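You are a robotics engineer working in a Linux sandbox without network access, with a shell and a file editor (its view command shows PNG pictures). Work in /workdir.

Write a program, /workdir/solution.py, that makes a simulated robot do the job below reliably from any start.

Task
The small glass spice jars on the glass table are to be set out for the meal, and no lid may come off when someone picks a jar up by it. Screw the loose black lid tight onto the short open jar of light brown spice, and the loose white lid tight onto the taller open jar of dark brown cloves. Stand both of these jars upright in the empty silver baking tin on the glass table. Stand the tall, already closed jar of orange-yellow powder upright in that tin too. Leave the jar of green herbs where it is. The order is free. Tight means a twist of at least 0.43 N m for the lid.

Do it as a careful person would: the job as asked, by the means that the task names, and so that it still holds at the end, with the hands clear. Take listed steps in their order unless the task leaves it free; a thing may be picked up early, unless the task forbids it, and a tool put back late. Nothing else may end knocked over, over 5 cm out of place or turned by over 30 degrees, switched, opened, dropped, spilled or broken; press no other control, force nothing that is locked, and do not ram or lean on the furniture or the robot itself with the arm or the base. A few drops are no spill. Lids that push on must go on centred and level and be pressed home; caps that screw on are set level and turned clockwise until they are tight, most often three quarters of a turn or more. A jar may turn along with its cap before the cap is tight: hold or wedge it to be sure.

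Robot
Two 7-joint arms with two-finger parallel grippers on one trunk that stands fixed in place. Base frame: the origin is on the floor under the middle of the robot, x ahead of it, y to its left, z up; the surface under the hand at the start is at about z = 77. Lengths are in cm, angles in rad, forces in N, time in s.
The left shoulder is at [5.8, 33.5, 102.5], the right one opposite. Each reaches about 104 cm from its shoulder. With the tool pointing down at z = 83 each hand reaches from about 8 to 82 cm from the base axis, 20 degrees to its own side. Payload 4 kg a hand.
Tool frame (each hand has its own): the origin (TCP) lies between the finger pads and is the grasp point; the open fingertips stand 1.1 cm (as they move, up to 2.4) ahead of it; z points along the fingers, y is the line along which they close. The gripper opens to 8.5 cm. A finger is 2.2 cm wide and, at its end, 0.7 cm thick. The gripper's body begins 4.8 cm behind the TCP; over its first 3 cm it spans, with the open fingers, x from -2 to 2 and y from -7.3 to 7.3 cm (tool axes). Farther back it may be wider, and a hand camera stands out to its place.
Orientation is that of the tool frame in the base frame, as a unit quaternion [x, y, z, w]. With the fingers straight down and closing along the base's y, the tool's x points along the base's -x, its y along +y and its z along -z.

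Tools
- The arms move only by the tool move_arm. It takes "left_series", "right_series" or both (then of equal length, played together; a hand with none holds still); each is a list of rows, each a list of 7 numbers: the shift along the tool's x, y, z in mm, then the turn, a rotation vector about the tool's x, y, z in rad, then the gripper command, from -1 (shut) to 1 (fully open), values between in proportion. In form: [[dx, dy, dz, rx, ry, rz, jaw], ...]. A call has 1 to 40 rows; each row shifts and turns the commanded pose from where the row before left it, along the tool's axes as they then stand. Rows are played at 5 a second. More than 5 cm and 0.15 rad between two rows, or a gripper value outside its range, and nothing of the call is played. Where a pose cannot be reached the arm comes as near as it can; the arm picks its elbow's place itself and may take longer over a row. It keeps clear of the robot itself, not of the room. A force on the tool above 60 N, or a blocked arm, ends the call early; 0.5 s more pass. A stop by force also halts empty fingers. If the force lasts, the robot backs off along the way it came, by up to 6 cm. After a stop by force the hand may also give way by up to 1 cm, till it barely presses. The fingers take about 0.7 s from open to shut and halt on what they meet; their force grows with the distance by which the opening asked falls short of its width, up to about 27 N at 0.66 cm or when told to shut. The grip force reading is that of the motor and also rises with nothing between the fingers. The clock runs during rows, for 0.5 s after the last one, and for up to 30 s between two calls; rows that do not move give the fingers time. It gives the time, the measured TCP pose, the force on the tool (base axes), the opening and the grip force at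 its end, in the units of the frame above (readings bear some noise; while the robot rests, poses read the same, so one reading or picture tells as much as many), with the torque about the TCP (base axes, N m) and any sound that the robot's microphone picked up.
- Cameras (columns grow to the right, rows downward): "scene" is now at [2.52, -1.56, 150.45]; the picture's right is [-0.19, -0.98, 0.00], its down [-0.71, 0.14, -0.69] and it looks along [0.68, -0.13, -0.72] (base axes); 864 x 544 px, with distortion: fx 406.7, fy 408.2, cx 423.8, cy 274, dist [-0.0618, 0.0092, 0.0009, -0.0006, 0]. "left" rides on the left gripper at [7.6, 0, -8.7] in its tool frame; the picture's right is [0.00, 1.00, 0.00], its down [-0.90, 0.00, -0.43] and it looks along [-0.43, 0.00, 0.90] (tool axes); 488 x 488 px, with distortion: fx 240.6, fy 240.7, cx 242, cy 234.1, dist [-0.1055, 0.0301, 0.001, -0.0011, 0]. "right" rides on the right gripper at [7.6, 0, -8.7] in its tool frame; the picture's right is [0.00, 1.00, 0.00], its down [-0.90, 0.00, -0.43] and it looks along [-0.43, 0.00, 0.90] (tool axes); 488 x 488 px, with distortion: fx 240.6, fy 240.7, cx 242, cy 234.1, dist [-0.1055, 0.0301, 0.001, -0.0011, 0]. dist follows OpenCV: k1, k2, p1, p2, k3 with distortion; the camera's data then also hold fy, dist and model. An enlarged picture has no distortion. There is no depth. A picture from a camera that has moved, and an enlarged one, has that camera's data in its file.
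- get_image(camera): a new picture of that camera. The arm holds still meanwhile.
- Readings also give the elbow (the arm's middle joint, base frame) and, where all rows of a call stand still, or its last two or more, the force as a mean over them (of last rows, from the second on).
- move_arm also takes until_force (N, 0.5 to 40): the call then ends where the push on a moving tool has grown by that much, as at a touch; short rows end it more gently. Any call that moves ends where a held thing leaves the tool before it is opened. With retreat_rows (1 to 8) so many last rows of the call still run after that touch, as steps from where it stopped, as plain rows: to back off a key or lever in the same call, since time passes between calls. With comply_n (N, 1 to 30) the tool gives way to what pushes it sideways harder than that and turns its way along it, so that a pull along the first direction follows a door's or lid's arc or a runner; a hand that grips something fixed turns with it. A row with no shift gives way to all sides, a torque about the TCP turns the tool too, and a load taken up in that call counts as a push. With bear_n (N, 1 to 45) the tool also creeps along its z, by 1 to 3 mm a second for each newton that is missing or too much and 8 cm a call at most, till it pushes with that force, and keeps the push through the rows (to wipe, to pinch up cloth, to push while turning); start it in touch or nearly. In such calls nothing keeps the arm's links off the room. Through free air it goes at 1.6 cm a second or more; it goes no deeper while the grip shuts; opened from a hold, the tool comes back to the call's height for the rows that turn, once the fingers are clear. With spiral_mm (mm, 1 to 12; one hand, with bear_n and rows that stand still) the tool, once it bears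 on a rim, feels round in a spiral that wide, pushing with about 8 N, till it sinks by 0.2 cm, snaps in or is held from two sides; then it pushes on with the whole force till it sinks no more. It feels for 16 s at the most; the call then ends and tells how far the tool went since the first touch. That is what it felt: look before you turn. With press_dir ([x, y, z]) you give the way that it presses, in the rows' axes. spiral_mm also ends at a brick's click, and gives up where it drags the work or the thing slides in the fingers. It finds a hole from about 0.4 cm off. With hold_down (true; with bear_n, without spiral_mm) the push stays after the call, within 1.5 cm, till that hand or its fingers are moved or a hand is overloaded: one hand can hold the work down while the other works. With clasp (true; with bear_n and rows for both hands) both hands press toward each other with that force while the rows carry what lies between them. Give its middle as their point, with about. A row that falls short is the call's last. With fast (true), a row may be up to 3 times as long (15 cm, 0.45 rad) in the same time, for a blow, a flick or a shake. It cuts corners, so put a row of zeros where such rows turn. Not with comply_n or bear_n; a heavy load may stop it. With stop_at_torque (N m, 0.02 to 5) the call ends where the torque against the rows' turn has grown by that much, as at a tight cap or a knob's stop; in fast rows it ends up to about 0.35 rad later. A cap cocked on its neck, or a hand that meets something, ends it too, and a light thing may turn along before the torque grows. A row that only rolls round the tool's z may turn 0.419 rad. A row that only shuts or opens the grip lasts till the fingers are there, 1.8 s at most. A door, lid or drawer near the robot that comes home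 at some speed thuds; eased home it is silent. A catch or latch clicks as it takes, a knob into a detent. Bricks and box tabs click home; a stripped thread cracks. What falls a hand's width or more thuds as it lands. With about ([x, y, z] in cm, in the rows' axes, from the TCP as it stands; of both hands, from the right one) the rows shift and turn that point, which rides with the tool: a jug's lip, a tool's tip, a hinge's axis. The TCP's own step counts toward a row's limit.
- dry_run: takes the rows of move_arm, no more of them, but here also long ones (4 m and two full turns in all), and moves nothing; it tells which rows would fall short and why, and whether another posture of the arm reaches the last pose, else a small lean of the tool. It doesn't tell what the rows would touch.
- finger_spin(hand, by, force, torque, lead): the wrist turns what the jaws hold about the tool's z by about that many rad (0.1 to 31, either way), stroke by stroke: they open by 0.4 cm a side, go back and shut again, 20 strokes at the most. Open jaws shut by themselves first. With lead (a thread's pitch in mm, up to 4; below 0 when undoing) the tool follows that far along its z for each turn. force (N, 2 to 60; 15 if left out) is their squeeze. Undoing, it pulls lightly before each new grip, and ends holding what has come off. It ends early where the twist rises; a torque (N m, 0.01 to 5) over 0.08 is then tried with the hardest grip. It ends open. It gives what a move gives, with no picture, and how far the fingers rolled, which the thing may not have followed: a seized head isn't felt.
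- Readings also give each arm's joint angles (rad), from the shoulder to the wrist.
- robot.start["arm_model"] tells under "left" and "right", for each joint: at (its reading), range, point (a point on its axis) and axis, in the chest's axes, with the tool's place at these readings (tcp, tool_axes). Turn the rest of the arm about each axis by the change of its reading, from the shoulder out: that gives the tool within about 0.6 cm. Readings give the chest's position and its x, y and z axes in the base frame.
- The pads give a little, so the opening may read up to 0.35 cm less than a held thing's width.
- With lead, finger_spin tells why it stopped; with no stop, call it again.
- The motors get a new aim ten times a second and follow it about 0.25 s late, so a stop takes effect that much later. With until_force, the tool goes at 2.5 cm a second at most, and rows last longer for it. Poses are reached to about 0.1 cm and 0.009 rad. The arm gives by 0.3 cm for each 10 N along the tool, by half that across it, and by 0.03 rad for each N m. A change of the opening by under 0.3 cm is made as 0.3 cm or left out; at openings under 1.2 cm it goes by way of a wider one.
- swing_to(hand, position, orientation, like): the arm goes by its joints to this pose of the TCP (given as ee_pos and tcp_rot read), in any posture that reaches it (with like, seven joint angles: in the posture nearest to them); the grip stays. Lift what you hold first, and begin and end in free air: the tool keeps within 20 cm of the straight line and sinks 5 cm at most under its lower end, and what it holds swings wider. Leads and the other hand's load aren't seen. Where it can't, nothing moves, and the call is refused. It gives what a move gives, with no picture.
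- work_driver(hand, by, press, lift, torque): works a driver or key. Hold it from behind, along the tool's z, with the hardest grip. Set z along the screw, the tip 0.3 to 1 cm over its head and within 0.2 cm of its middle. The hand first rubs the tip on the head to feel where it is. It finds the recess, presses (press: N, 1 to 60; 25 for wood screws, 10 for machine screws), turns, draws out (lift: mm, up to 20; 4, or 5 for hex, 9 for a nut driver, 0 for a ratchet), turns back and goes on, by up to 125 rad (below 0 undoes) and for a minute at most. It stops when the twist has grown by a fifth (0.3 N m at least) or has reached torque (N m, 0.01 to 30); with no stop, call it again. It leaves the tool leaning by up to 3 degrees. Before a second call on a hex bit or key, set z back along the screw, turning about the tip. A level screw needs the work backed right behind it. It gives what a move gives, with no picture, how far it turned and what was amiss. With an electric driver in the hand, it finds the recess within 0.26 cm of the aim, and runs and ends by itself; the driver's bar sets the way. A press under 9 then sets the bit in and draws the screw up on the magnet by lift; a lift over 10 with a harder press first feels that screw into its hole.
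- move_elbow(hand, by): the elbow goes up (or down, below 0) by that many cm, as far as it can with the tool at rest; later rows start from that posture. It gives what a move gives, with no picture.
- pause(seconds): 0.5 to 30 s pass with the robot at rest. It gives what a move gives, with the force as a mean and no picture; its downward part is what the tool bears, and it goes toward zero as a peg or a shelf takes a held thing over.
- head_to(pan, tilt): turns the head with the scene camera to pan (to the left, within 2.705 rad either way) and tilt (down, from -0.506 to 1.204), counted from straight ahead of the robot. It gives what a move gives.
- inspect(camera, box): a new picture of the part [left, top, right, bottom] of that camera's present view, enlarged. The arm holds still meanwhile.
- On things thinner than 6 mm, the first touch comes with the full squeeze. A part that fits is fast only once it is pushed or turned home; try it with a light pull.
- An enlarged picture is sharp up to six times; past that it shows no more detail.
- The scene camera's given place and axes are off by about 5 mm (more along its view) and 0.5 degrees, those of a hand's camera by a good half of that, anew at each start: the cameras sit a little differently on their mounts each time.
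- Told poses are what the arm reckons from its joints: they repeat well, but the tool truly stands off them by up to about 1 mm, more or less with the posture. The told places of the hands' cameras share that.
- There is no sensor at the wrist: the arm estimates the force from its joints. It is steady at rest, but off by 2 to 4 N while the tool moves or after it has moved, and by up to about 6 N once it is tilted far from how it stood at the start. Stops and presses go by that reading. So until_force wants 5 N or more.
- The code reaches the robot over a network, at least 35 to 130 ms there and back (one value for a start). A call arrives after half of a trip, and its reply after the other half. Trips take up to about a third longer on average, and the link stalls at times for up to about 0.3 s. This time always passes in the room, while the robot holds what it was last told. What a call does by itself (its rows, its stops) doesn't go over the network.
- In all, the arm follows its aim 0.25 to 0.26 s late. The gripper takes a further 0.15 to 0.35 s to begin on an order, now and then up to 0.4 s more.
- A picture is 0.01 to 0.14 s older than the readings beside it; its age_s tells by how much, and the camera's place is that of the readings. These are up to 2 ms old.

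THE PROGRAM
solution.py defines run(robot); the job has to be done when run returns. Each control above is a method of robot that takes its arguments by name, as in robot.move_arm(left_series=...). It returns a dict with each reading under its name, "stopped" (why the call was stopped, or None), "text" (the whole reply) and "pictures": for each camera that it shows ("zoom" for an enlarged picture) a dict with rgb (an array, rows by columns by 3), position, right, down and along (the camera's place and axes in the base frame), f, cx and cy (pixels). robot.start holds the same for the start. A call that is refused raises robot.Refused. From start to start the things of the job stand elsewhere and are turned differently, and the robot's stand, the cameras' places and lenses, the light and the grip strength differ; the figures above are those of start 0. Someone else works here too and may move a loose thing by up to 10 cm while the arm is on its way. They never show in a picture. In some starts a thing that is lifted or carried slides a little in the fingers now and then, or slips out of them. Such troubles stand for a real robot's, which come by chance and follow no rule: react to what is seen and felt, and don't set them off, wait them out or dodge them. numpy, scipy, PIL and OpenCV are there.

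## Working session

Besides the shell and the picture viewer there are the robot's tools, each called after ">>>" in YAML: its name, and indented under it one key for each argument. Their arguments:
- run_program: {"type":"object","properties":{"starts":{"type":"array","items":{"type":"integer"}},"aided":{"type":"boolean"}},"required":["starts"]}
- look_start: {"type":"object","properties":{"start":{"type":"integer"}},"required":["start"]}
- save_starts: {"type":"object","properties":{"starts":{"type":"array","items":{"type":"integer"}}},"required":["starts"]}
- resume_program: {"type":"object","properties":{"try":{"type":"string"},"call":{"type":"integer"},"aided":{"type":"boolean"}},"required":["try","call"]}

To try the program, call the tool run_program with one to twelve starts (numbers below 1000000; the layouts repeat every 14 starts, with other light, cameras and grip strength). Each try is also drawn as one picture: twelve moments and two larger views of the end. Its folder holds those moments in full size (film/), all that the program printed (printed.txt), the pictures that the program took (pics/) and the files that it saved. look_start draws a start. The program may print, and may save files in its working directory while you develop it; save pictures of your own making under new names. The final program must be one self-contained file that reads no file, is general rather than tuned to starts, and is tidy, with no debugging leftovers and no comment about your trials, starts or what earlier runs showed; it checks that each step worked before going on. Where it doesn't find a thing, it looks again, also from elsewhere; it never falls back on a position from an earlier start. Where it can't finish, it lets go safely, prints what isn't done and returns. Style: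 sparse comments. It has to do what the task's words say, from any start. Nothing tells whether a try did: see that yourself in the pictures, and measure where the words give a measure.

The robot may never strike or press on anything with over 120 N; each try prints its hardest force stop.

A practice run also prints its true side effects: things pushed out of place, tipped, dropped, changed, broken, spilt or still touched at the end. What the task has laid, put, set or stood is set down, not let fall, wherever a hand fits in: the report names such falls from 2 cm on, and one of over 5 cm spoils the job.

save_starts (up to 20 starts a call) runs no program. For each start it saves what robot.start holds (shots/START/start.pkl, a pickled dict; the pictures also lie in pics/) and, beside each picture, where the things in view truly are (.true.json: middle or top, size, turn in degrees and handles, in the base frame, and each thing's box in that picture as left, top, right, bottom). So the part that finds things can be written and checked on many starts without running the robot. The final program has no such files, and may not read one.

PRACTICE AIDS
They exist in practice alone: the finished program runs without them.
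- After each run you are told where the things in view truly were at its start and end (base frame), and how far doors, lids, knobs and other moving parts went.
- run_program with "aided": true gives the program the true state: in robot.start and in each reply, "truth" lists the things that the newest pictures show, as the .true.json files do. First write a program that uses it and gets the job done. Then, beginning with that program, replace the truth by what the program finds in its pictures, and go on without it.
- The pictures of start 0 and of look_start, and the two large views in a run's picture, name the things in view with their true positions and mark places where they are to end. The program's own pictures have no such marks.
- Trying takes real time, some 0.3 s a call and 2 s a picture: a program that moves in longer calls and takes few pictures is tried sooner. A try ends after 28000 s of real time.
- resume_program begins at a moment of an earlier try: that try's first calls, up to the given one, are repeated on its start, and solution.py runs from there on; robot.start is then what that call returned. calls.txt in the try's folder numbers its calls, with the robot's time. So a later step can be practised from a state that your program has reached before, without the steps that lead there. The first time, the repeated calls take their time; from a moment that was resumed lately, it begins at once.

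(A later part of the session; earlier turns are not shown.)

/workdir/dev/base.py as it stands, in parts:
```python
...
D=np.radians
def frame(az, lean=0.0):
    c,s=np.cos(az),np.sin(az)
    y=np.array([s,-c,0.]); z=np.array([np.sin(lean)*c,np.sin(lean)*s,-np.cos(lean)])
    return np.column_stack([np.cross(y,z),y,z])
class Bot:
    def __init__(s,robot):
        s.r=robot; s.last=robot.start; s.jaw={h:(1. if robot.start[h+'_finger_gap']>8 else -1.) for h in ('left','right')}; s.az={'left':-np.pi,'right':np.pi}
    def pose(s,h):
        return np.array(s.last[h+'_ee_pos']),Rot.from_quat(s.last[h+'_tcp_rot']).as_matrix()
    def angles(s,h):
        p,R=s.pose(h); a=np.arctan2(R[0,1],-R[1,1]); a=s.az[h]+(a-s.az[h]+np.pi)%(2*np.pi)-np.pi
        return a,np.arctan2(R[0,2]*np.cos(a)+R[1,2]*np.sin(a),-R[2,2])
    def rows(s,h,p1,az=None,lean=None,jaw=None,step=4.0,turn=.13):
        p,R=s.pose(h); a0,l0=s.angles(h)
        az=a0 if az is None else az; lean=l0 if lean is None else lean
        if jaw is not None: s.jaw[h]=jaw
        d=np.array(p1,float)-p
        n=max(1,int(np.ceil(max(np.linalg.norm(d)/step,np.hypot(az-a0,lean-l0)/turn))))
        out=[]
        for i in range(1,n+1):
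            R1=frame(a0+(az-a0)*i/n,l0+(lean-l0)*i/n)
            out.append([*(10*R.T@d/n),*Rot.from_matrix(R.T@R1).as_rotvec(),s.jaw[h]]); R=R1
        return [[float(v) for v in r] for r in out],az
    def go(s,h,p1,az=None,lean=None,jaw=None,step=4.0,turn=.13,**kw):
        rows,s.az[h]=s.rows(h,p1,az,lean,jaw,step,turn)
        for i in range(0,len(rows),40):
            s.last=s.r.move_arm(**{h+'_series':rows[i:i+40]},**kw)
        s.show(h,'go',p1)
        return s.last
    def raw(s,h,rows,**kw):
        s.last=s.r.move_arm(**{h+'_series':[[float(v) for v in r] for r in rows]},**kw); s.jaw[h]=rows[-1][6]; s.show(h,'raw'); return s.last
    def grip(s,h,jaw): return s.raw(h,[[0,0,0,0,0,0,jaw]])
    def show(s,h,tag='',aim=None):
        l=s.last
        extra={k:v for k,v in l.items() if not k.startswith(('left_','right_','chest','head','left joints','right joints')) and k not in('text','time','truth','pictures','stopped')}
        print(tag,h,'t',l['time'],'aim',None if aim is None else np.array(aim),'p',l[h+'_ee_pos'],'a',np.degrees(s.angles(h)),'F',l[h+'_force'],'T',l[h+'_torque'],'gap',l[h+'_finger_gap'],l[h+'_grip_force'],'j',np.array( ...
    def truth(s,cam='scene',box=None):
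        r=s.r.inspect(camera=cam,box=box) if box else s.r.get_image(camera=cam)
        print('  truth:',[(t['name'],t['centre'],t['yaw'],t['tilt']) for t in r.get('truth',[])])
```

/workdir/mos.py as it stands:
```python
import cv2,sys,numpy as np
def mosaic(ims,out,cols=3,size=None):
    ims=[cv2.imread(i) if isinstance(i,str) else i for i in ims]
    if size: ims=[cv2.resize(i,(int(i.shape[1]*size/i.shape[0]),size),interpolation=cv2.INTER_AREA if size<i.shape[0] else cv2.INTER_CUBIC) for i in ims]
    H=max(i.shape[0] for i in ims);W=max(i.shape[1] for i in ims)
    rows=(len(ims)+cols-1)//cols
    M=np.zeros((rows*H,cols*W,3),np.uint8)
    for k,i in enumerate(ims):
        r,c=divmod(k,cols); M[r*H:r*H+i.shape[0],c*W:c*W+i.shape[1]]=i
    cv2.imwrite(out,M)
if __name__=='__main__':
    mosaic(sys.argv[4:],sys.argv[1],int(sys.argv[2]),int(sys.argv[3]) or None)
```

View /workdir/pics/a.png

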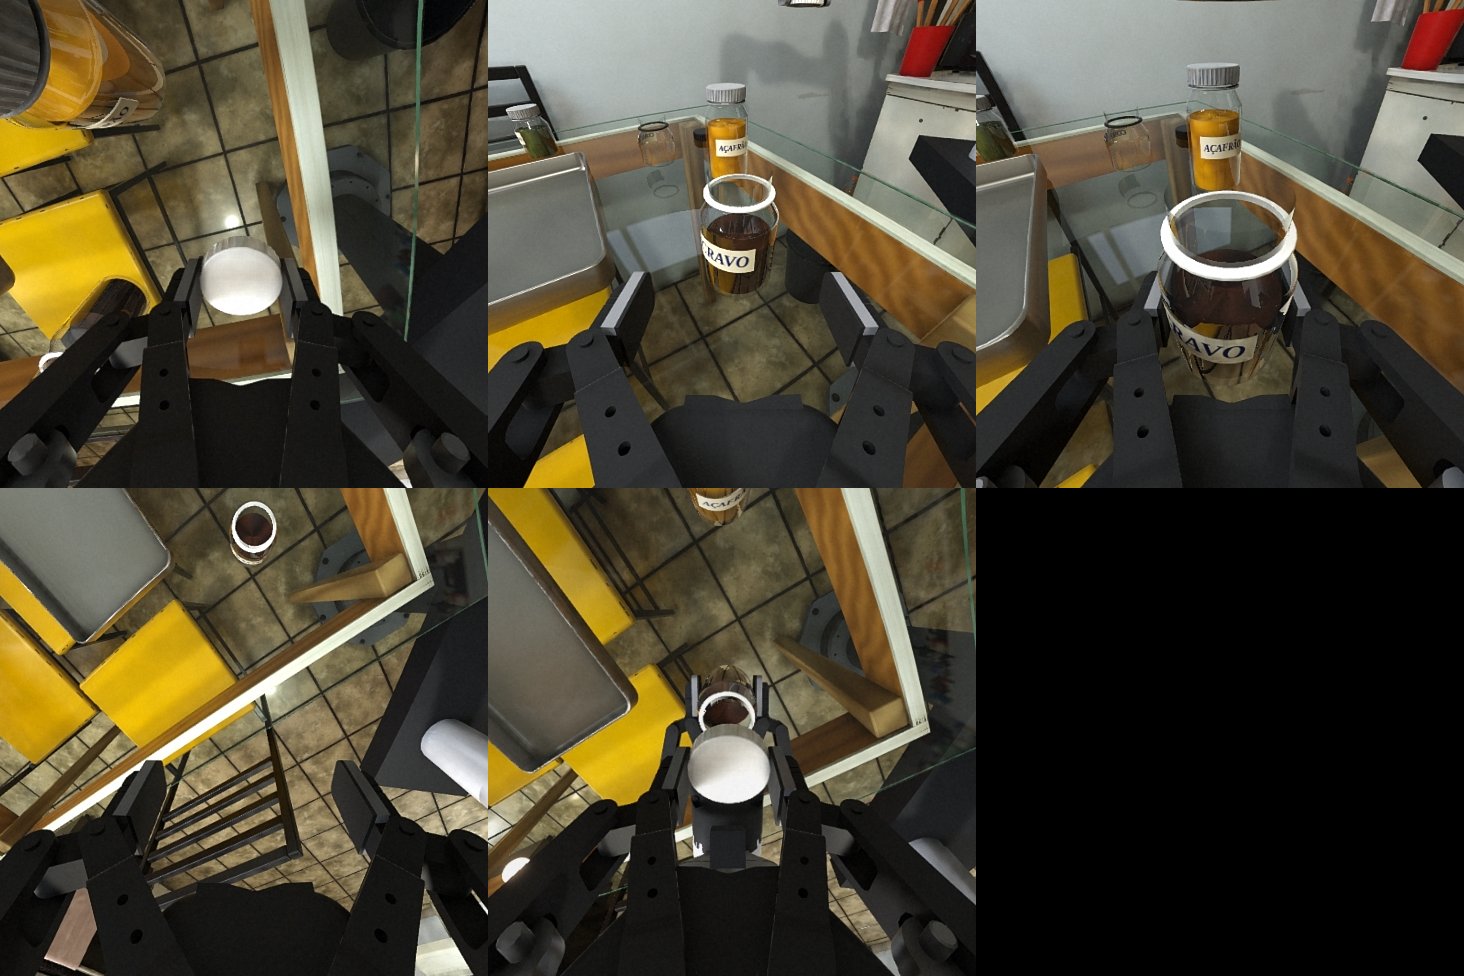

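View /workdir/pics/b.png

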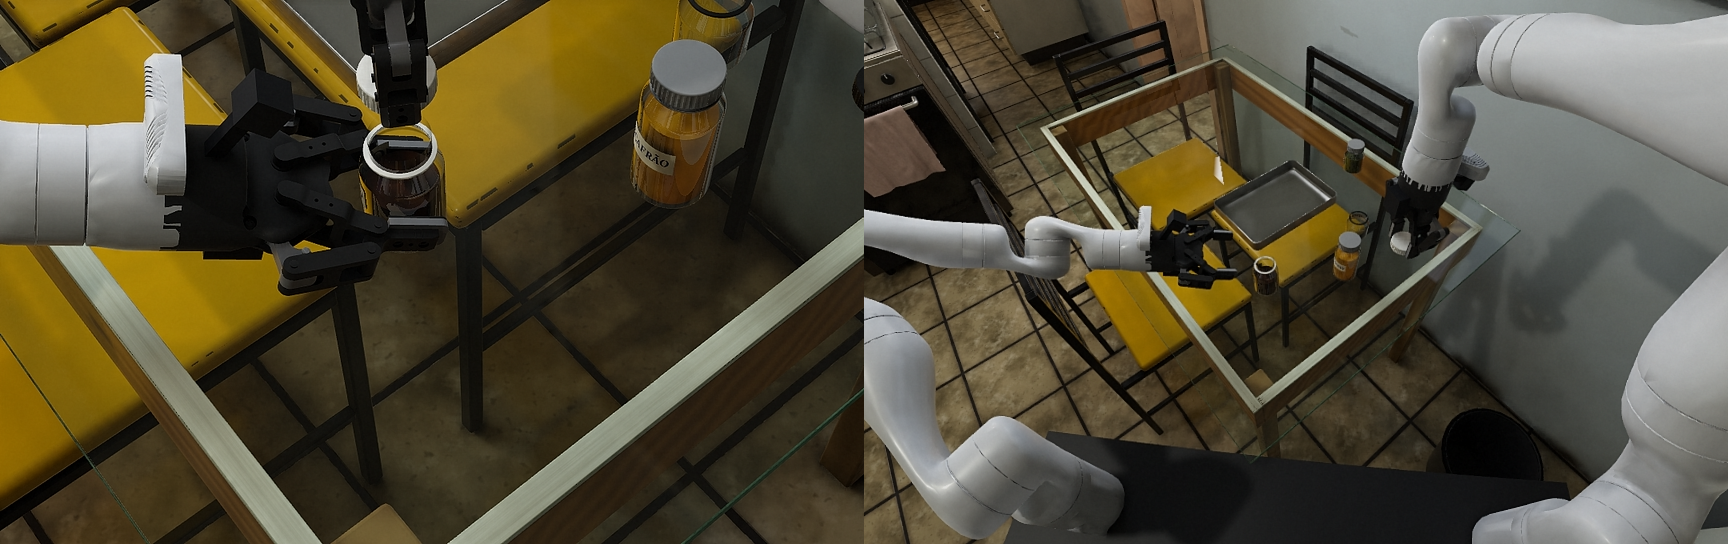

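```bash
cd /workdir; cat > camlib.py <<'E'
import json,cv2,numpy as np
def load(path):
    c=json.load(open(path.replace('.png','.json'))); c['rgb']=cv2.imread(path)[:,:,::-1].copy()
    for k in ('position','right','down','along','dist'):
        if k in c: c[k]=np.array(c[k],float)
    return c
def ray(c,u,v):
    K=np.array([[c['f'],0,c['cx']],[0,c.get('fy',c['f']),c['cy']],[0,0,1]])
    x,y=cv2.undistortPoints(np.array([[[u,v]]],float),K,c.get('dist',np.zeros(5)))[0,0]
    d=x*c['right']+y*c['down']+c['along']; return c['position'],d/np.linalg.norm(d)
def tri(*rays):
    A=sum(np.eye(3)-np.outer(d,d) for p,d in rays); b=sum((np.eye(3)-np.outer(d,d))@p for p,d in rays)
    X=np.linalg.solve(A,b); return X.round(1),[round(float(np.linalg.norm(np.cross(X-p,d))),2) for p,d in rays]
def onz(c,u,v,z):
    p,d=ray(c,u,v); return (p+d*(z-p[2])/d[2]).round(2)
E
python3 -c "
from camlib import *
P='runs/003_start0/pics/'
a=load(P+'003_left.png');s=load(P+'016_scene.png');l=load(P+'031_left.png');l2=load(P+'018_left.png');s0=load(P+'000_scene.png');r0=load(P+'000_right.png');l0=load(P+'000_left.png')
print('chair',tri(ray(a,302,364),ray(s,158,283)),onz(s,108,180,90))
print('counter',tri(ray(l,1372-976,72),ray(l2,876-488,76)))
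print('glass',onz(s,1519-864,232,77),onz(s,1022-864,128,77),onz(s,1222-864,48,77),onz(s,1262-864,458,77),onz(s,1400-864,350,77))
print('glass',onz(r0,88,302,77),onz(r0,360,28,77),onz(l0,320,122,77),onz(l0,222,0,77))
print('frame',onz(s,1258-864,412,76),onz(s,1482-864,228,76),onz(s,1042-864,126,76))
print('back chair',onz(s,1413-864,101,90),onz(s,1308-864,46,90))
"
cat dev/base.py > solution.py; cat >> solution.py <<'E'
def run(robot):
    b=Bot(robot)
    robot.head_to(pan=0.1,tilt=0.95)
    b.go('left',[48,25,105],D(-80),0)
    b.go('right',[43.8,-1.4,98],D(-90),0,jaw=0.4)
    b.go('right',[43.8,-1.4,79.5],step=2.5)
    b.grip('right',-1)
    b.go('right',[43.8,-1.4,95])
    b.go('right',[48,-15,98])
    az=D(-70); ln=D(72); z=frame(az,ln)[:,2]
    J=np.array([49.9,9.8,80.0])-0.5*z
    b.go('left',J-z*7+[0,0,12],az,ln)
    print(b.last['left_elbow'])
    b.last=robot.move_elbow(hand='left',by=25); b.show('left'); print(b.last['left_elbow'])
    b.go('left',J-z*7)
    b.go('left',J,step=2); print(b.last['left_elbow'])
    b.grip('left',-1)
    b.truth('left')
    b.go('right',[49.9,9.8,93],D(-25),0)
    b.go('right',[49.9,9.8,89.5])
    b.truth('left')
    b.go('right',[49.9,9.8,86],step=0.2,until_force=6)
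    b.truth('left')
    for k in range(6):
        for i in range(3):
            b.raw('right',[[0,0,0,0,0,D(30)/4,-1]]*4,bear_n=8,stop_at_torque=0.5)
            if b.last['stopped']: break
        b.truth('left')
        if b.last['stopped']: break
        b.grip('right',0.25)
        p,_=b.pose('right')
        b.go('right',[49.9,9.8,p[2]],D(-25),0)
        b.grip('right',-1)
E
```

```text
chair (array([35.3, 49.1, 91.8]), [1.61, 1.61]) [63.02 78.44 90.  ]
counter (array([   6.7, -142.9,   78.4]), [0.02, 0.02])
glass [ 71.48 -48.51  77.  ] [100.27  92.92  77.  ] [154.78  40.93  77.  ] [15.58  6.45 77.  ] [ 37.63 -17.57  77.  ]
glass [ 72.12 -48.84  77.  ] [23.32  2.4  77.  ] [35.06 29.45 77.  ] [19.09 14.12 77.  ]
frame [23.42  8.29 76.  ] [ 72.74 -40.1   76.  ] [103.02  88.07  76.  ]
back chair [103.42 -22.41  90.  ] [131.1    7.38  90.  ]
```

>>> run_program:
  starts: [0]
  aided: true

```text
start 0: the program ran to its end; ended at 51 s after 27 calls; force stops 0; side effects: jar cloves is still touched; picture: runs/004_start0/film.png
truly, at the start (base frame, cm): cumin jar middle [67.0, -9.3, 80.4], turned 80.0 degrees; baking tin middle [74.2, 10.6, 78.5], turned 135.0 degrees; cloves jar middle [49.9, 9.8, 81.6], turned 165.0 degrees; turmeric jar middle [55.2, -6.7, 82.6], turned -144.0 degrees; lid middle [43.8, -1.4, 77.6], turned 135.0 degrees; lid middle [63.6, -21.2, 77.6], turned 135.0 degrees
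truly, at the end (base frame, cm): cumin jar middle [67.0, -9.3, 80.4], turned 80.0 degrees; baking tin middle [74.2, 10.6, 78.5], turned 135.0 degrees; cloves jar middle [51.6, 8.1, 81.9], turned 151.0 degrees; turmeric jar middle [55.2, -6.7, 82.6], turned -144.0 degrees; lid middle [42.4, 18.6, 79.2], turned 63.0 degrees; lid middle [63.6, -21.2, 77.6], turned 135.0 degrees; oregano jar middle [90.5, -8.5, 81.1], turned 135.0 degrees
0.21, 9.89, 88.7] a [-84.89   0.02] F [1.5, 1.9, 8.3] T [-0.08, 0.0, 0.14] gap 4.37 26.8 j [ 0.9   0.86  0.29  1.06 -0.23  1.24 -2.12] stop None {'hardest press of base, trunk or arm so far': '42 N', 'stops so far': 1}
raw right t 42.8 aim None p [50.26, 9.94, 88.7] a [-115.01   -0.2 ] F [3.3, 3.5, 9.3] T [-0.17, 0.0, -0.03] gap 4.37 26.6 j [ 0.95  0.87  0.41  1.06 -0.32  1.26 -2.59] stop None {'hardest press of base, trunk or arm so far': '42 N', 'stops so far': 1}
  truth: [('cumin jar', [67.0, -9.3, 80.4], 80.0, 0), ('baking tin', [74.2, 10.6, 78.5], 135.0, 0), ('cloves jar', [50.7, 9.8, 81.6], 166.0, 0), ('turmeric jar', [55.2, -6.7, 82.6], -144.0, 0), ('lid', [50.3, 10.0, 86.8], 110.0, 1), ('lid', [63.6, -21.2, 77.6], 135.0, 0), ('oregano jar', [90.5, -8.5, 81.1], 135.0, 0)]
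raw right t 45.2 aim None p [50.27, 9.92, 88.54] a [-115.07   -0.04] F [0.6, 2.3, 1.1] T [-0.18, 0.23, -0.03] gap 5.34 0.0 j [ 0.95  0.88  0.41  1.05 -0.33  1.26 -2.59] stop None {'hardest press of base, trunk or arm so far': '42 N', 'stops so far': 1}
go right t 48.4 aim [49.9   9.8  88.54] p [49.58, 9.61, 87.92] a [-24.71  -0.31] F [1.6, 1.6, -0.5] T [-0.24, 0.38, 0.03] gap 5.34 0.0 j [ 0.79  0.85  0.04  1.08 -0.04  1.21 -1.18] stop None {'the left forearm leant on something, up to 4 N': '', 'hardest press of base, trunk or arm so far': '42 N', 'stops so far': 1}
raw right t 50.0 aim None p [49.73, 9.75, 88.18] a [-24.71  -0.07] F [3.0, 5.9, 1.5] T [-0.29, 0.0, -0.05] gap 3.71 26.6 j [ 0.79  0.85  0.04  1.08 -0.04  1.21 -1.18] stop None {'the left forearm leant on something, up to 6 N': '', 'hardest press of base, trunk or arm so far': '42 N', 'stops so far': 1}
raw right t 51.4 aim None p [50.27, 9.26, 88.2] a [-44.41   0.59] F [3.0, 0.8, 0.6] T [-0.49, 0.15, -0.07] gap 3.67 26.4 j [ 0.83  0.85  0.13  1.09 -0.1   1.21 -1.48] stop stopped in row 4 (left hand): the held thing left the tool; the commanded pose is now the measured one {'the left forearm leant on something, up to 6 N': '', 'hardest press of base, trunk or arm so far': '42 N', 'stops so far': 1, 'stopped in row 4 (left hand)': 'the held thing left the tool; the commanded pose is now the measured one'}
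  truth: [('cumin jar', [67.0, -9.3, 80.4], 80.0, 0), ('baking tin', [74.2, 10.6, 78.5], 135.0, 0), ('cloves jar', [51.6, 8.1, 81.9], 151.0, 11), ('turmeric jar', [55.2, -6.7, 82.6], -144.0, 0), ('lid', [42.4, 18.6, 79.2], 63.0, 90), ('lid', [63.6, -21.2, 77.6], 135.0, 0), ('oregano jar', [90.5, -8.5, 81.1], 135.0, 0)]
```

```bash
cd /workdir; cat > pr.sh <<'E'
#!/bin/bash
sed -E -e "s/\('(baking tin|oregano jar|turmeric jar)', [^)]*\),? ?//g" -e "s/'hardest press[^,}]*,? ?//" -e "s/'stops so far': [0-9]+,? ?//" -e "s/; the commanded pose[^'\"{]*//g" "$@"
E
chmod +x pr.sh; ./pr.sh runs/004_start0/printed.txt | sed -n 7,26p | cut -c1-330; ls runs/004_start0/pics/*.png | tr '\n' ' '
```

```text
go left t 23.1 aim [47.46 16.5  94.32] p [47.44, 16.53, 94.31] a [-70.08  72.03] F [0.3, 0.5, -2.5] T [-0.35, 0.21, -0.14] gap 8.5 0.1 j [-1.08  1.16 -1.17  2.22 -0.98  0.3   2.52] stop None 
[23.19, 67.3, 119.8]
 left t 26.0 aim None p [47.45, 16.5, 94.32] a [-70.08  72.03] F [0.4, 0.3, -2.1] T [-0.17, 0.04, -0.25] gap 8.5 0.0 j [-0.44  0.71 -0.13  2.24 -1.5   1.18  2.93] stop None {'left hand out of reach, approached as far as the arm can': 'row 1'}
[30.49, 45.09, 134.5]
go left t 28.5 aim [47.46 16.5  82.32] p [47.54, 16.43, 82.3] a [-69.93  72.11] F [-0.2, -1.2, -1.0] T [-0.06, 0.22, -0.14] gap 8.5 0.2 j [-1.    1.43 -0.94  2.17 -1.23  0.29  3.06] stop None 
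go left t 30.0 aim [49.74 10.25 80.15] p [49.56, 12.58, 81.4] a [-69.62  71.83] F [-0.3, 0.3, -2.2] T [-0.29, 0.11, -0.12] gap 8.5 0.1 j [-0.99  1.67 -1.17  2.14 -1.03 -0.04  2.93] stop stopped in row 4 (left hand): the arm was blocked (forearm on something outside){'the left forearm leant on something, up to 49 N': '', trunk or
[28.4, 68.5, 99.09]
raw left t 32.1 aim None p [49.65, 12.69, 81.37] a [-69.35  71.57] F [0.0, 0.3, -2.0] T [-0.23, 0.1, -0.07] gap 4.76 27.4 j [-0.99  1.67 -1.18  2.14 -1.03 -0.05  2.93] stop None {'the left forearm leant on something, up to 13 N': '', trunk or arm so far': '42 N', }
  truth: [('cumin jar', [67.0, -9.3, 80.4], 80.0, 0), ('cloves jar', [50.7, 9.8, 81.6], 167.0, 0), ('lid', [48.0, -14.8, 96.1], 135.0, 0), ('lid', [63.6, -21.2, 77.6], 135.0, 0)]
go right t 34.6 aim [49.9  9.8 93. ] p [49.83, 9.78, 92.94] a [-25.18  -0.02] F [-0.6, 0.6, -0.2] T [-0.06, -0.03, -0.02] gap 4.37 27.1 j [ 0.79  0.81  0.04  0.99 -0.03  1.33 -1.19] stop None {'the left forearm leant on something, up to 14 N': '', trunk or arm so far': '42 N', }
go right t 36.1 aim [49.9  9.8 89.5] p [50.0, 9.83, 89.58] a [-25.07   0.11] F [1.5, 1.1, 0.9] T [-0.05, 0.41, -0.1] gap 4.37 26.7 j [ 0.79  0.85  0.04  1.04 -0.03  1.25 -1.19] stop None {'the left forearm leant on something, up to 15 N': '', trunk or arm so far': '42 N', }
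  truth: [('cumin jar', [67.0, -9.3, 80.4], 80.0, 0), ('cloves jar', [50.7, 9.8, 81.6], 167.0, 0), ('lid', [50.0, 9.9, 87.7], -160.0, 0), ('lid', [63.6, -21.2, 77.6], 135.0, 0)]
go right t 38.5 aim [49.9  9.8 86. ] p [50.0, 9.79, 88.7] a [-25.07   0.  ] F [-0.1, 2.7, 0.3] T [-0.38, 0.28, 0.04] gap 4.37 27.1 j [ 0.79  0.85  0.04  1.06 -0.03  1.23 -1.19] stop stopped in row 9 (right hand): the force on the tool changed by as much as was asked's line, as far along as the tool got {'the left forearm leant o
  truth: [('cumin jar', [67.0, -9.3, 80.4], 80.0, 0), ('cloves jar', [50.7, 9.8, 81.6], 167.0, 0), ('lid', [50.0, 9.9, 86.8], -160.0, 0), ('lid', [63.6, -21.2, 77.6], 135.0, 0)]
raw right t 40.0 aim None p [50.28, 9.86, 88.69] a [-55.03   0.3 ] F [0.9, 1.5, 8.5] T [-0.14, -0.24, 0.1] gap 4.37 26.9 j [ 0.84  0.85  0.17  1.06 -0.13  1.23 -1.66] stop None {trunk or arm so far': '42 N', }
raw right t 41.3 aim None p [50.21, 9.89, 88.7] a [-84.89   0.02] F [1.5, 1.9, 8.3] T [-0.08, 0.0, 0.14] gap 4.37 26.8 j [ 0.9   0.86  0.29  1.06 -0.23  1.24 -2.12] stop None {trunk or arm so far': '42 N', }
raw right t 42.8 aim None p [50.26, 9.94, 88.7] a [-115.01   -0.2 ] F [3.3, 3.5, 9.3] T [-0.17, 0.0, -0.03] gap 4.37 26.6 j [ 0.95  0.87  0.41  1.06 -0.32  1.26 -2.59] stop None {trunk or arm so far': '42 N', }
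  truth: [('cumin jar', [67.0, -9.3, 80.4], 80.0, 0), ('cloves jar', [50.7, 9.8, 81.6], 166.0, 0), ('lid', [50.3, 10.0, 86.8], 110.0, 1), ('lid', [63.6, -21.2, 77.6], 135.0, 0), ]
raw right t 45.2 aim None p [50.27, 9.92, 88.54] a [-115.07   -0.04] F [0.6, 2.3, 1.1] T [-0.18, 0.23, -0.03] gap 5.34 0.0 j [ 0.95  0.88  0.41  1.05 -0.33  1.26 -2.59] stop None {trunk or arm so far': '42 N', }
go right t 48.4 aim [49.9   9.8  88.54] p [49.58, 9.61, 87.92] a [-24.71  -0.31] F [1.6, 1.6, -0.5] T [-0.24, 0.38, 0.03] gap 5.34 0.0 j [ 0.79  0.85  0.04  1.08 -0.04  1.21 -1.18] stop None {'the left forearm leant on something, up to 4 N': '', trunk or arm so far': '42 N', }
runs/004_start0/pics/000_left.png runs/004_start0/pics/000_right.png runs/004_start0/pics/000_scene.png runs/004_start0/pics/017_left.png runs/004_start0/pics/020_left.png runs/004_start0/pics/023_left.png runs/004_start0/pics/027_left.png runs/004_start0/pics/034_left.png 
```

```bash
cd /workdir; python3 - <<'E'
s=open('dev/base.py').read()
s=s.replace("s.az={'left':-np.pi,'right':np.pi}","s.az={'left':-np.pi,'right':np.pi}; s.cmd={h:s.pose(h) for h in ('left','right')}")
s=s.replace("p,R=s.pose(h); a0,l0=s.angles(h)\n","p,R=s.cmd[h]; a0,l0=s.angles(h,R)\n")
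s=s.replace("""    def angles(s,h):
        p,R=s.pose(h); a=""","""    def angles(s,h,R=None):
        R=s.pose(h)[1] if R is None else R
        a=""")
s=s.replace("""            s.last=s.r.move_arm(**{h+'_series':rows[i:i+40]},**kw)
""","""            s.last=s.r.move_arm(**{h+'_series':rows[i:i+40]},**kw); s.track(h,rows[i:i+40],kw)
""")
s=s.replace("s.jaw[h]=rows[-1][6]; s.show","s.jaw[h]=rows[-1][6]; s.track(h,rows,kw); s.show")
s=s.replace("    def grip(","""    def track(s,h,rows,kw):
        p,R=s.cmd[h]
        for r in rows:
            p=p+R@np.array(r[:3])/10; R=R@Rot.from_rotvec(r[3:6]).as_matrix()
        s.cmd[h]=(p,R)
        if s.last['stopped'] or 'bear_n' in kw: s.sync(h)
    def sync(s,h):
        s.cmd[h]=s.pose(h); s.az[h]=s.angles(h)[0]
    def grip(""")
open('dev/base.py','w').write(s)
E
cat dev/base.py > solution.py; cat >> solution.py <<'E'
def run(robot):
    b=Bot(robot)
    robot.head_to(pan=0.0,tilt=0.95)
    b.go('right',[45,-30,105],D(68),0)
    b.go('left',[43.8,-1.4,98],D(0)+D(60),0,jaw=0.4)
    b.go('left',[43.8,-1.4,79.5],step=2.5)
    b.grip('left',-1)
    b.go('left',[43.8,-1.4,95])
    b.go('left',[48,22,98])
    az=D(68); ln=D(72); z=frame(az,ln)[:,2]
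    J=np.array([49.9,9.8,80.0])-0.5*z
    b.go('right',J-z*7+[0,0,14],az,ln)
    print(b.last['right_elbow'])
    b.go('right',J-z*7)
    b.go('right',J,step=2); print(b.last['right_elbow'])
    b.grip('right',-1)
    b.truth('right')
    b.go('left',[49.9,9.8,93],D(113),0)
    b.go('left',[49.9,9.8,89.5])
    b.truth('right')
    b.go('left',[49.9,9.8,86],step=0.2,until_force=6)
    b.truth('right')
    for k in range(7):
        for i in range(3):
            b.raw('left',[[0,0,0,0,0,D(30)/4,-1]]*4,bear_n=8,stop_at_torque=0.5)
            if b.last['stopped']: break
        b.truth('right')
        if b.last['stopped']: break
        b.grip('left',0.3); b.sync('left')
        p,_=b.pose('left')
        b.go('left',[49.9,9.8,p[2]],D(113),0)
        b.grip('left',-1)
E
```

```text
(no output)
```

>>> run_program:
  starts: [0]
  aided: true

```text
start 0: the program ran to its end; ended at 61 s after 35 calls; force stops 0; side effects: jar cloves is still touched; jar cloves/cap is still touched; picture: runs/005_start0/film.png
truly, at the start (base frame, cm): cumin jar middle [67.0, -9.3, 80.4], turned 80.0 degrees; baking tin middle [74.2, 10.6, 78.5], turned 135.0 degrees; cloves jar middle [49.9, 9.8, 81.6], turned 165.0 degrees; turmeric jar middle [55.2, -6.7, 82.6], turned -144.0 degrees; lid middle [43.8, -1.4, 77.6], turned 135.0 degrees; lid middle [63.6, -21.2, 77.6], turned 135.0 degrees
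truly, at the end (base frame, cm): cumin jar middle [67.0, -9.3, 80.4], turned 80.0 degrees; baking tin middle [74.2, 10.6, 78.5], turned 135.0 degrees; cloves jar middle [49.9, 9.9, 81.6], turned 165.0 degrees; turmeric jar middle [55.2, -6.7, 82.6], turned -144.0 degrees; lid middle [50.0, 9.9, 85.9], turned -80.0 degrees; lid middle [63.6, -21.2, 77.6], turned 135.0 degrees; oregano jar middle [90.5, -8.5, 81.1], turned 135.0 degrees
  0.26  1.59 -0.18  0.95 -2.31] stop None 
raw left t 46.8 aim None p [49.85, 9.78, 87.51] a [83.03 -0.09] F [-3.5, -1.2, 7.5] T [0.27, 0.14, 0.0] gap 4.37 26.3 j [ 0.56  0.61  0.12  1.59 -0.09  0.95 -1.86] stop None 
raw left t 48.1 aim None p [49.87, 9.77, 87.49] a [53.39 -0.1 ] F [-4.3, 1.2, 8.9] T [0.18, 0.2, -0.06] gap 4.37 26.7 j [ 0.48  0.61 -0.01  1.58  0.01  0.95 -1.42] stop None 
raw left t 49.5 aim None p [49.85, 9.79, 87.46] a [22.96  0.  ] F [-2.7, 1.2, 5.9] T [-0.01, 0.36, -0.08] gap 4.37 26.8 j [ 0.39  0.62 -0.15  1.58  0.1   0.95 -0.97] stop None 
  truth: [('cumin jar', [67.0, -9.3, 80.4], 80.0, 0), ('baking tin', [74.2, 10.6, 78.5], 135.0, 0), ('cloves jar', [49.9, 9.8, 81.6], 166.0, 0), ('turmeric jar', [55.2, -6.7, 82.6], -144.0, 0), ('lid', [49.9, 9.8, 86.0], 8.0, 0), ('lid', [63.6, -21.2, 77.6], 135.0, 0), ('oregano jar', [90.5, -8.5, 81.1], 135.0, 0)]
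raw left t 51.6 aim None p [49.82, 9.79, 87.47] a [23.07 -0.09] F [0.3, 0.7, -1.0] T [-0.03, 0.16, -0.05] gap 5.62 0.0 j [ 0.39  0.62 -0.14  1.58  0.1   0.95 -0.98] stop None 
go left t 54.7 aim [49.9   9.8  87.47] p [49.99, 9.81, 87.02] a [112.84  -0.32] F [-0.9, -0.1, -0.9] T [0.0, -0.05, -0.14] gap 5.62 0.1 j [ 0.67  0.62  0.29  1.6  -0.21  0.94 -2.28] stop None 
raw left t 56.4 aim None p [49.94, 9.78, 87.03] a [113.    -0.32] F [-2.7, -1.8, 0.0] T [0.19, 0.05, -0.03] gap 4.33 27.2 j [ 0.66  0.62  0.29  1.6  -0.21  0.94 -2.27] stop None 
raw left t 57.8 aim None p [49.9, 9.76, 87.0] a [83.11 -0.16] F [-4.0, -1.8, 6.6] T [-0.03, 0.25, 0.07] gap 4.33 26.6 j [ 0.58  0.62  0.15  1.6  -0.12  0.93 -1.83] stop None 
raw left t 59.1 aim None p [49.85, 9.8, 86.94] a [52.98 -0.26] F [-5.4, -0.9, 9.1] T [0.1, 0.15, 0.05] gap 4.33 26.6 j [ 0.49  0.62  0.02  1.6  -0.02  0.92 -1.39] stop None 
raw left t 60.9 aim None p [49.87, 9.84, 86.92] a [24.24 -0.11] F [-1.9, -0.5, -0.6] T [0.14, 0.06, 0.17] gap 4.33 26.6 j [ 0.41  0.63 -0.11  1.59  0.08  0.93 -0.97] stop stopped in row 4 (left hand): the torque grew by the amount asked; the commanded pose is now the measured one {'stopped in row 4 (left hand)': 'the torque grew by the amount asked; the commanded pose is now the measured one'}
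  truth: [('cumin jar', [67.0, -9.3, 80.4], 80.0, 0), ('baking tin', [74.2, 10.6, 78.5], 135.0, 0), ('cloves jar', [49.9, 9.9, 81.6], 165.0, 0), ('turmeric jar', [55.2, -6.7, 82.6], -144.0, 0), ('lid', [50.0, 9.9, 85.9], -80.0, 0), ('lid', [63.6, -21.2, 77.6], 135.0, 0), ('oregano jar', [90.5, -8.5, 81.1], 135.0, 0)]
```

```bash
cd /workdir; R=$(ls -d runs/* | tail -1); ./pr.sh $R/printed.txt | sed -e "s/('cumin jar[^)]*), //" -e "s/, ('lid', \[63.6[^)]*)//"| cut -c1-300; ls $R/pics/*.png | tr '\n' ' '
```

```text
go right t 5.0 aim [ 45 -30 105] p [45.02, -30.02, 105.0] a [67.98  0.13] F [0.7, 2.9, 0.5] T [-0.27, 0.11, -0.09] gap 8.5 0.1 j [-0.1   0.22 -0.22  1.6   0.04  1.33  1.06] stop None 
go left t 12.1 aim [43.8 -1.4 98. ] p [43.79, -1.4, 98.04] a [60.16 -0.04] F [-0.9, 1.6, -1.8] T [-0.21, 0.13, 0.03] gap 5.93 0.0 j [ 0.73  0.53 -0.01  1.36  0.    1.26 -1.79] stop None 
go left t 14.3 aim [43.8 -1.4 79.5] p [43.77, -1.44, 79.51] a [60.    0.02] F [-0.3, -1.0, -0.3] T [0.16, -0.05, 0.13] gap 5.93 0.1 j [ 0.73  0.77 -0.02  1.6   0.02  0.78 -1.8 ] stop None 
raw left t 16.1 aim None p [43.73, -1.42, 79.61] a [60.    0.02] F [0.0, -0.9, -0.4] T [0.11, 0.11, 0.03] gap 4.37 27.3 j [ 0.73  0.76 -0.02  1.6   0.02  0.78 -1.8 ] stop None 
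go left t 17.7 aim [43.8 -1.4 95. ] p [43.79, -1.38, 95.12] a [60.    0.02] F [-0.8, 1.3, -1.1] T [-0.14, -0.07, 0.03] gap 4.37 27.0 j [ 0.71  0.56 -0.04  1.41  0.02  1.18 -1.8 ] stop None 
go left t 20.2 aim [48 22 98] p [47.99, 21.9, 98.07] a [60.    0.02] F [-2.0, -0.6, -0.5] T [0.11, -0.27, -0.04] gap 4.37 26.4 j [ 0.28  0.36  0.04  1.63 -0.01  1.15 -1.29] stop None 
go right t 23.9 aim [47.23  3.19 96.32] p [47.21, 3.18, 96.39] a [67.87 72.11] F [2.4, 2.0, -2.5] T [0.4, 0.57, 0.15] gap 8.5 0.1 j [-0.52  1.52 -1.61  2.27 -0.61 -0.64  2.02] stop None 
[41.8, -55.0, 105.2]
go right t 25.3 aim [47.23  3.19 82.32] p [47.12, 3.18, 82.32] a [67.83 72.18] F [0.0, 2.4, -1.9] T [0.25, 0.69, -0.13] gap 8.5 0.2 j [-0.56  1.9  -1.38  2.22 -0.28 -0.61  2.16] stop None 
go right t 26.6 aim [49.72  9.36 80.15] p [49.67, 9.39, 80.13] a [67.91 72.03] F [1.1, 1.1, -2.6] T [0.45, 0.63, -0.03] gap 8.5 0.0 j [-0.39  1.95 -1.42  2.06 -0.25 -0.61  2.16] stop None 
[41.91, -49.1, 87.49]
raw right t 28.9 aim None p [49.65, 9.36, 80.14] a [67.98 71.99] F [1.1, 1.4, -2.7] T [0.43, 0.61, -0.07] gap 5.11 26.0 j [-0.39  1.95 -1.42  2.06 -0.25 -0.61  2.16] stop None 
  truth: [('cloves jar', [49.8, 9.8, 81.6], 166.0, 0), ('lid', [48.1, 22.0, 96.1], 135.0, 0), ]
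go left t 31.9 aim [49.9  9.8 93. ] p [49.93, 9.86, 93.08] a [112.84   0.  ] F [-1.2, 0.3, -1.3] T [0.04, -0.07, -0.01] gap 4.37 27.4 j [ 0.62  0.55  0.22  1.51 -0.13  1.1  -2.34] stop None 
go left t 32.6 aim [49.9  9.8 89.5] p [49.95, 9.86, 89.54] a [112.84   0.  ] F [-1.5, 0.3, -1.6] T [-0.01, -0.07, 0.14] gap 4.37 26.9 j [ 0.62  0.59  0.21  1.56 -0.14  1.   -2.33] stop None 
  truth: [('cloves jar', [49.8, 9.8, 81.6], 166.0, 0), ('lid', [49.9, 9.9, 87.6], -172.0, 0), ]
go left t 34.8 aim [49.9  9.8 86. ] p [49.91, 9.81, 88.8] a [112.84   0.1 ] F [-2.0, 0.4, -0.1] T [-0.15, -0.17, -0.01] gap 4.37 26.8 j [ 0.62  0.6   0.21  1.57 -0.14  0.99 -2.33] stop stopped in row 7 (left hand): the force on the tool changed by as much as was asked's line, as far along as the too
  truth: [('cloves jar', [49.8, 9.8, 81.6], 166.0, 0), ('lid', [49.9, 9.9, 86.8], -172.0, 0), ]
raw left t 36.2 aim None p [49.92, 9.77, 88.1] a [83.03  0.08] F [-4.0, 1.3, 10.5] T [0.11, 0.13, 0.13] gap 4.37 26.7 j [ 0.54  0.61  0.08  1.58 -0.06  0.96 -1.88] stop None 
raw left t 37.5 aim None p [49.9, 9.78, 88.07] a [52.57  0.05] F [-2.1, 1.2, 7.8] T [-0.07, 0.09, 0.06] gap 4.37 27.1 j [ 0.45  0.61 -0.05  1.58  0.04  0.96 -1.43] stop None 
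raw left t 38.9 aim None p [49.86, 9.76, 88.04] a [23.07  0.02] F [-3.8, 2.1, 8.6] T [-0.05, 0.02, 0.02] gap 4.37 26.7 j [ 0.37  0.62 -0.18  1.57  0.13  0.96 -0.99] stop None 
  truth: [('cloves jar', [49.9, 9.8, 81.6], 166.0, 0), ('lid', [49.9, 9.8, 86.1], 98.0, 0), ]
raw left t 40.6 aim None p [49.9, 9.81, 88.07] a [22.96 -0.09] F [-1.2, 0.8, -0.2] T [-0.13, -0.2, -0.02] gap 5.58 0.0 j [ 0.37  0.62 -0.18  1.57  0.13  0.97 -0.99] stop None 
go left t 43.7 aim [49.9   9.8  88.07] p [49.82, 9.75, 87.54] a [113.26   0.  ] F [-1.1, -1.2, -0.9] T [0.21, -0.11, -0.03] gap 5.58 0.0 j [ 0.65  0.62  0.26  1.59 -0.18  0.96 -2.31] stop None 
raw left t 45.4 aim None p [49.86, 9.77, 87.55] a [113.26   0.  ] F [-1.9, -1.0, -0.6] T [0.13, -0.01, -0.04] gap 4.37 27.1 j [ 0.65  0.62  0.26  1.59 -0.18  0.95 -2.31] stop None 
raw left t 46.8 aim None p [49.85, 9.78, 87.51] a [83.03 -0.09] F [-3.5, -1.2, 7.5] T [0.27, 0.14, 0.0] gap 4.37 26.3 j [ 0.56  0.61  0.12  1.59 -0.09  0.95 -1.86] stop None 
raw left t 48.1 aim None p [49.87, 9.77, 87.49] a [53.39 -0.1 ] F [-4.3, 1.2, 8.9] T [0.18, 0.2, -0.06] gap 4.37 26.7 j [ 0.48  0.61 -0.01  1.58  0.01  0.95 -1.42] stop None 
raw left t 49.5 aim None p [49.85, 9.79, 87.46] a [22.96  0.  ] F [-2.7, 1.2, 5.9] T [-0.01, 0.36, -0.08] gap 4.37 26.8 j [ 0.39  0.62 -0.15  1.58  0.1   0.95 -0.97] stop None 
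  truth: [('cloves jar', [49.9, 9.8, 81.6], 166.0, 0), ('lid', [49.9, 9.8, 86.0], 8.0, 0), ]
raw left t 51.6 aim None p [49.82, 9.79, 87.47] a [23.07 -0.09] F [0.3, 0.7, -1.0] T [-0.03, 0.16, -0.05] gap 5.62 0.0 j [ 0.39  0.62 -0.14  1.58  0.1   0.95 -0.98] stop None 
go left t 54.7 aim [49.9   9.8  87.47] p [49.99, 9.81, 87.02] a [112.84  -0.32] F [-0.9, -0.1, -0.9] T [0.0, -0.05, -0.14] gap 5.62 0.1 j [ 0.67  0.62  0.29  1.6  -0.21  0.94 -2.28] stop None 
raw left t 56.4 aim None p [49.94, 9.78, 87.03] a [113.    -0.32] F [-2.7, -1.8, 0.0] T [0.19, 0.05, -0.03] gap 4.33 27.2 j [ 0.66  0.62  0.29  1.6  -0.21  0.94 -2.27] stop None 
raw left t 57.8 aim None p [49.9, 9.76, 87.0] a [83.11 -0.16] F [-4.0, -1.8, 6.6] T [-0.03, 0.25, 0.07] gap 4.33 26.6 j [ 0.58  0.62  0.15  1.6  -0.12  0.93 -1.83] stop None 
raw left t 59.1 aim None p [49.85, 9.8, 86.94] a [52.98 -0.26] F [-5.4, -0.9, 9.1] T [0.1, 0.15, 0.05] gap 4.33 26.6 j [ 0.49  0.62  0.02  1.6  -0.02  0.92 -1.39] stop None 
raw left t 60.9 aim None p [49.87, 9.84, 86.92] a [24.24 -0.11] F [-1.9, -0.5, -0.6] T [0.14, 0.06, 0.17] gap 4.33 26.6 j [ 0.41  0.63 -0.11  1.59  0.08  0.93 -0.97] stop stopped in row 4 (left hand): the torque grew by the amount asked{'stopped in row 4 (left hand)': 'the torque grew by the amount 
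  truth: [('cloves jar', [49.9, 9.9, 81.6], 165.0, 0), ('lid', [50.0, 9.9, 85.9], -80.0, 0), ]
runs/005_start0/pics/000_left.png runs/005_start0/pics/000_right.png runs/005_start0/pics/000_scene.png runs/005_start0/pics/015_right.png runs/005_start0/pics/019_right.png runs/005_start0/pics/021_right.png runs/005_start0/pics/026_right.png runs/005_start0/pics/035_right.png runs/005_start0/pics/044_right.png 
```

```bash
cd /workdir; P=runs/005_start0/pics; python3 mos.py pics/a.png 4 400 $P/019_right.png $P/021_right.png $P/026_right.png $P/044_right.png; tail -4 runs/005_start0/calls.txt
cat dev/base.py > solution.py; cat >> solution.py <<'E'
def run(robot):
    b=Bot(robot); b.az={'left':D(24),'right':D(68)}; b.jaw={'left':-1,'right':-1}
    def rep():
        l=b.last; r=robot.inspect(camera='right',box=[200,100,300,200])
        T={t['name']:t['yaw'] for t in r['truth'] if abs(t['centre'][0]-50)<2}
        print('## az %.2f Tl %s Tr %s Fl %s'%(np.degrees(b.angles('left')[0]),l['left_torque'][2],l['right_torque'][2],l['left_force']),T,l['stopped'],[x for x in l['text'].split('\n') if 'sound' in x or 'crack' in x])
    rep()
    for i in range(14):
        b.raw('left',[[0,0,0,0,0,D(1.5),-1],[0,0,0,0,0,0,-1],[0,0,0,0,0,0,-1],[0,0,0,0,0,0,-1]]); rep()
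    b.grip('left',0.3); rep()
    b.go('left',[49.9,9.8,87.9],D(100),0)
    for tq in [0.5,0.7,1.0,1.5,2.5]:
        b.last=robot.finger_spin(hand='left',by=1.0,force=30,torque=tq,lead=3); b.show('left','spin'); rep()
E
```

```text
32 57.8 s move_arm
33 59.1 s move_arm
34 60.9 s move_arm
35 60.9 s get_image
```

View /workdir/pics/a.png

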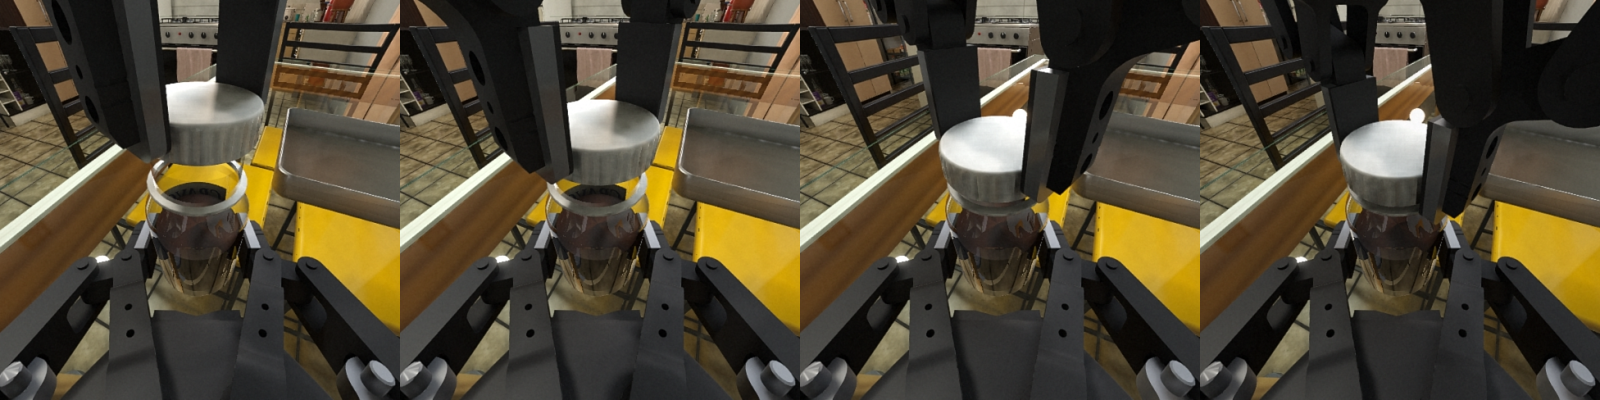

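>>> resume_program:
  try: "005_start0"
  call: 35
  aided: true

```text
start 0: the program ran to its end; ended at 140 s after 42 calls; force stops 0; side effects: jar cloves is still touched; picture: runs/006_start0/film.png
truly, at the start (base frame, cm): cumin jar middle [67.0, -9.3, 80.4], turned 80.0 degrees; baking tin middle [74.2, 10.6, 78.5], turned 135.0 degrees; cloves jar middle [49.9, 9.8, 81.6], turned 165.0 degrees; turmeric jar middle [55.2, -6.7, 82.6], turned -144.0 degrees; lid middle [43.8, -1.4, 77.6], turned 135.0 degrees; lid middle [63.6, -21.2, 77.6], turned 135.0 degrees
truly, at the end (base frame, cm): cumin jar middle [67.0, -9.3, 80.4], turned 80.0 degrees; baking tin middle [74.2, 10.6, 78.5], turned 135.0 degrees; cloves jar middle [49.6, 9.2, 81.6], turned 82.0 degrees; turmeric jar middle [55.2, -6.7, 82.6], turned -144.0 degrees; lid middle [49.6, 9.2, 85.9], turned -176.0 degrees; lid middle [63.6, -21.2, 77.6], turned 135.0 degrees; oregano jar middle [90.5, -8.5, 81.1], turned 135.0 degrees
2, -2.5, -1.0] T [0.3, 0.01, 1.07] gap 4.33 26.5 j [ 0.36  0.63 -0.2   1.59  0.14  0.93 -0.69] stop None 
## az 5.27 Tl 1.07 Tr -0.95 Fl [0.2, -2.5, -1.0] {'cloves jar': 163.0, 'lid': -96.0} None []
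raw left t 82.3 aim None p [49.86, 9.77, 86.95] a [ 3.09 -0.01] F [-1.2, -0.9, -1.4] T [0.07, -0.08, -0.02] gap 5.54 0.1 j [ 0.35  0.63 -0.21  1.59  0.15  0.93 -0.66] stop None 
## az 3.09 Tl -0.02 Tr 0.17 Fl [-1.2, -0.9, -1.4] {'cloves jar': 165.0, 'lid': -93.0} None []
go left t 85.6 aim [49.9  9.8 87.9] p [49.87, 9.79, 87.92] a [99.9  -0.01] F [-0.9, -1.3, -0.5] T [0.24, -0.05, -0.04] gap 5.54 0.0 j [ 0.65  0.61  0.26  1.59 -0.18  0.96 -2.07] stop None 
spin left t 98.2 aim None p [49.97, 9.79, 88.02] a [97.38  0.08] F [-1.0, 0.3, -1.1] T [-0.02, -0.01, -0.03] gap 6.47 0.0 j [ 0.65  0.61  0.26  1.58 -0.17  0.97 -2.04] stop the twist at the wrist rose to the torque asked for {'fingers rolled': 0.017, 'strokes': 2}
## az 97.38 Tl -0.03 Tr 0.13 Fl [-1.0, 0.3, -1.1] {'cloves jar': 166.0, 'lid': -92.0} the twist at the wrist rose to the torque asked for []
spin left t 111.4 aim None p [49.96, 9.81, 88.1] a [92.92  0.17] F [-1.1, -1.6, -0.2] T [0.18, -0.03, -0.07] gap 6.44 0.1 j [ 0.63  0.61  0.24  1.58 -0.16  0.98 -1.97] stop the twist at the wrist rose to the torque asked for {'fingers rolled': 0.017, 'strokes': 2}
## az 92.92 Tl -0.07 Tr -0.1 Fl [-1.1, -1.6, -0.2] {'cloves jar': 167.0, 'lid': -91.0} the twist at the wrist rose to the torque asked for []
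spin left t 124.8 aim None p [49.93, 9.75, 88.11] a [81.81  0.3 ] F [-1.3, 0.3, -1.0] T [-0.01, -0.02, 0.04] gap 6.47 0.1 j [ 0.61  0.61  0.19  1.57 -0.13  0.98 -1.8 ] stop the twist at the wrist rose to the torque asked for {'fingers rolled': 0.157, 'strokes': 2}
## az 81.81 Tl 0.04 Tr -0.18 Fl [-1.3, 0.3, -1.0] {'cloves jar': 169.0, 'lid': -89.0} the twist at the wrist rose to the torque asked for []
spin left t 132.3 aim None p [49.97, 9.56, 88.08] a [24.24 -0.02] F [-0.6, 0.6, -0.3] T [-0.1, 0.1, 0.02] gap 6.44 0.1 j [ 0.48  0.61 -0.01  1.56  0.01  0.97 -0.92] stop None {'fingers rolled': 0.995, 'strokes': 1}
## az 24.24 Tl 0.02 Tr -0.18 Fl [-0.6, 0.6, -0.3] {'cloves jar': 135.0, 'lid': -123.0} None []
spin left t 139.4 aim None p [50.43, 9.12, 88.25] a [-32.99  -0.23] F [1.1, 4.7, 2.0] T [-0.17, 0.05, -0.13] gap 6.36 0.2 j [ 0.35  0.64 -0.23  1.53  0.15  0.99 -0.04] stop None {'fingers rolled': 0.995, 'strokes': 1}
## az -32.99 Tl -0.13 Tr 0.04 Fl [1.1, 4.7, 2.0] {'cloves jar': 82.0, 'lid': -176.0} None []
```

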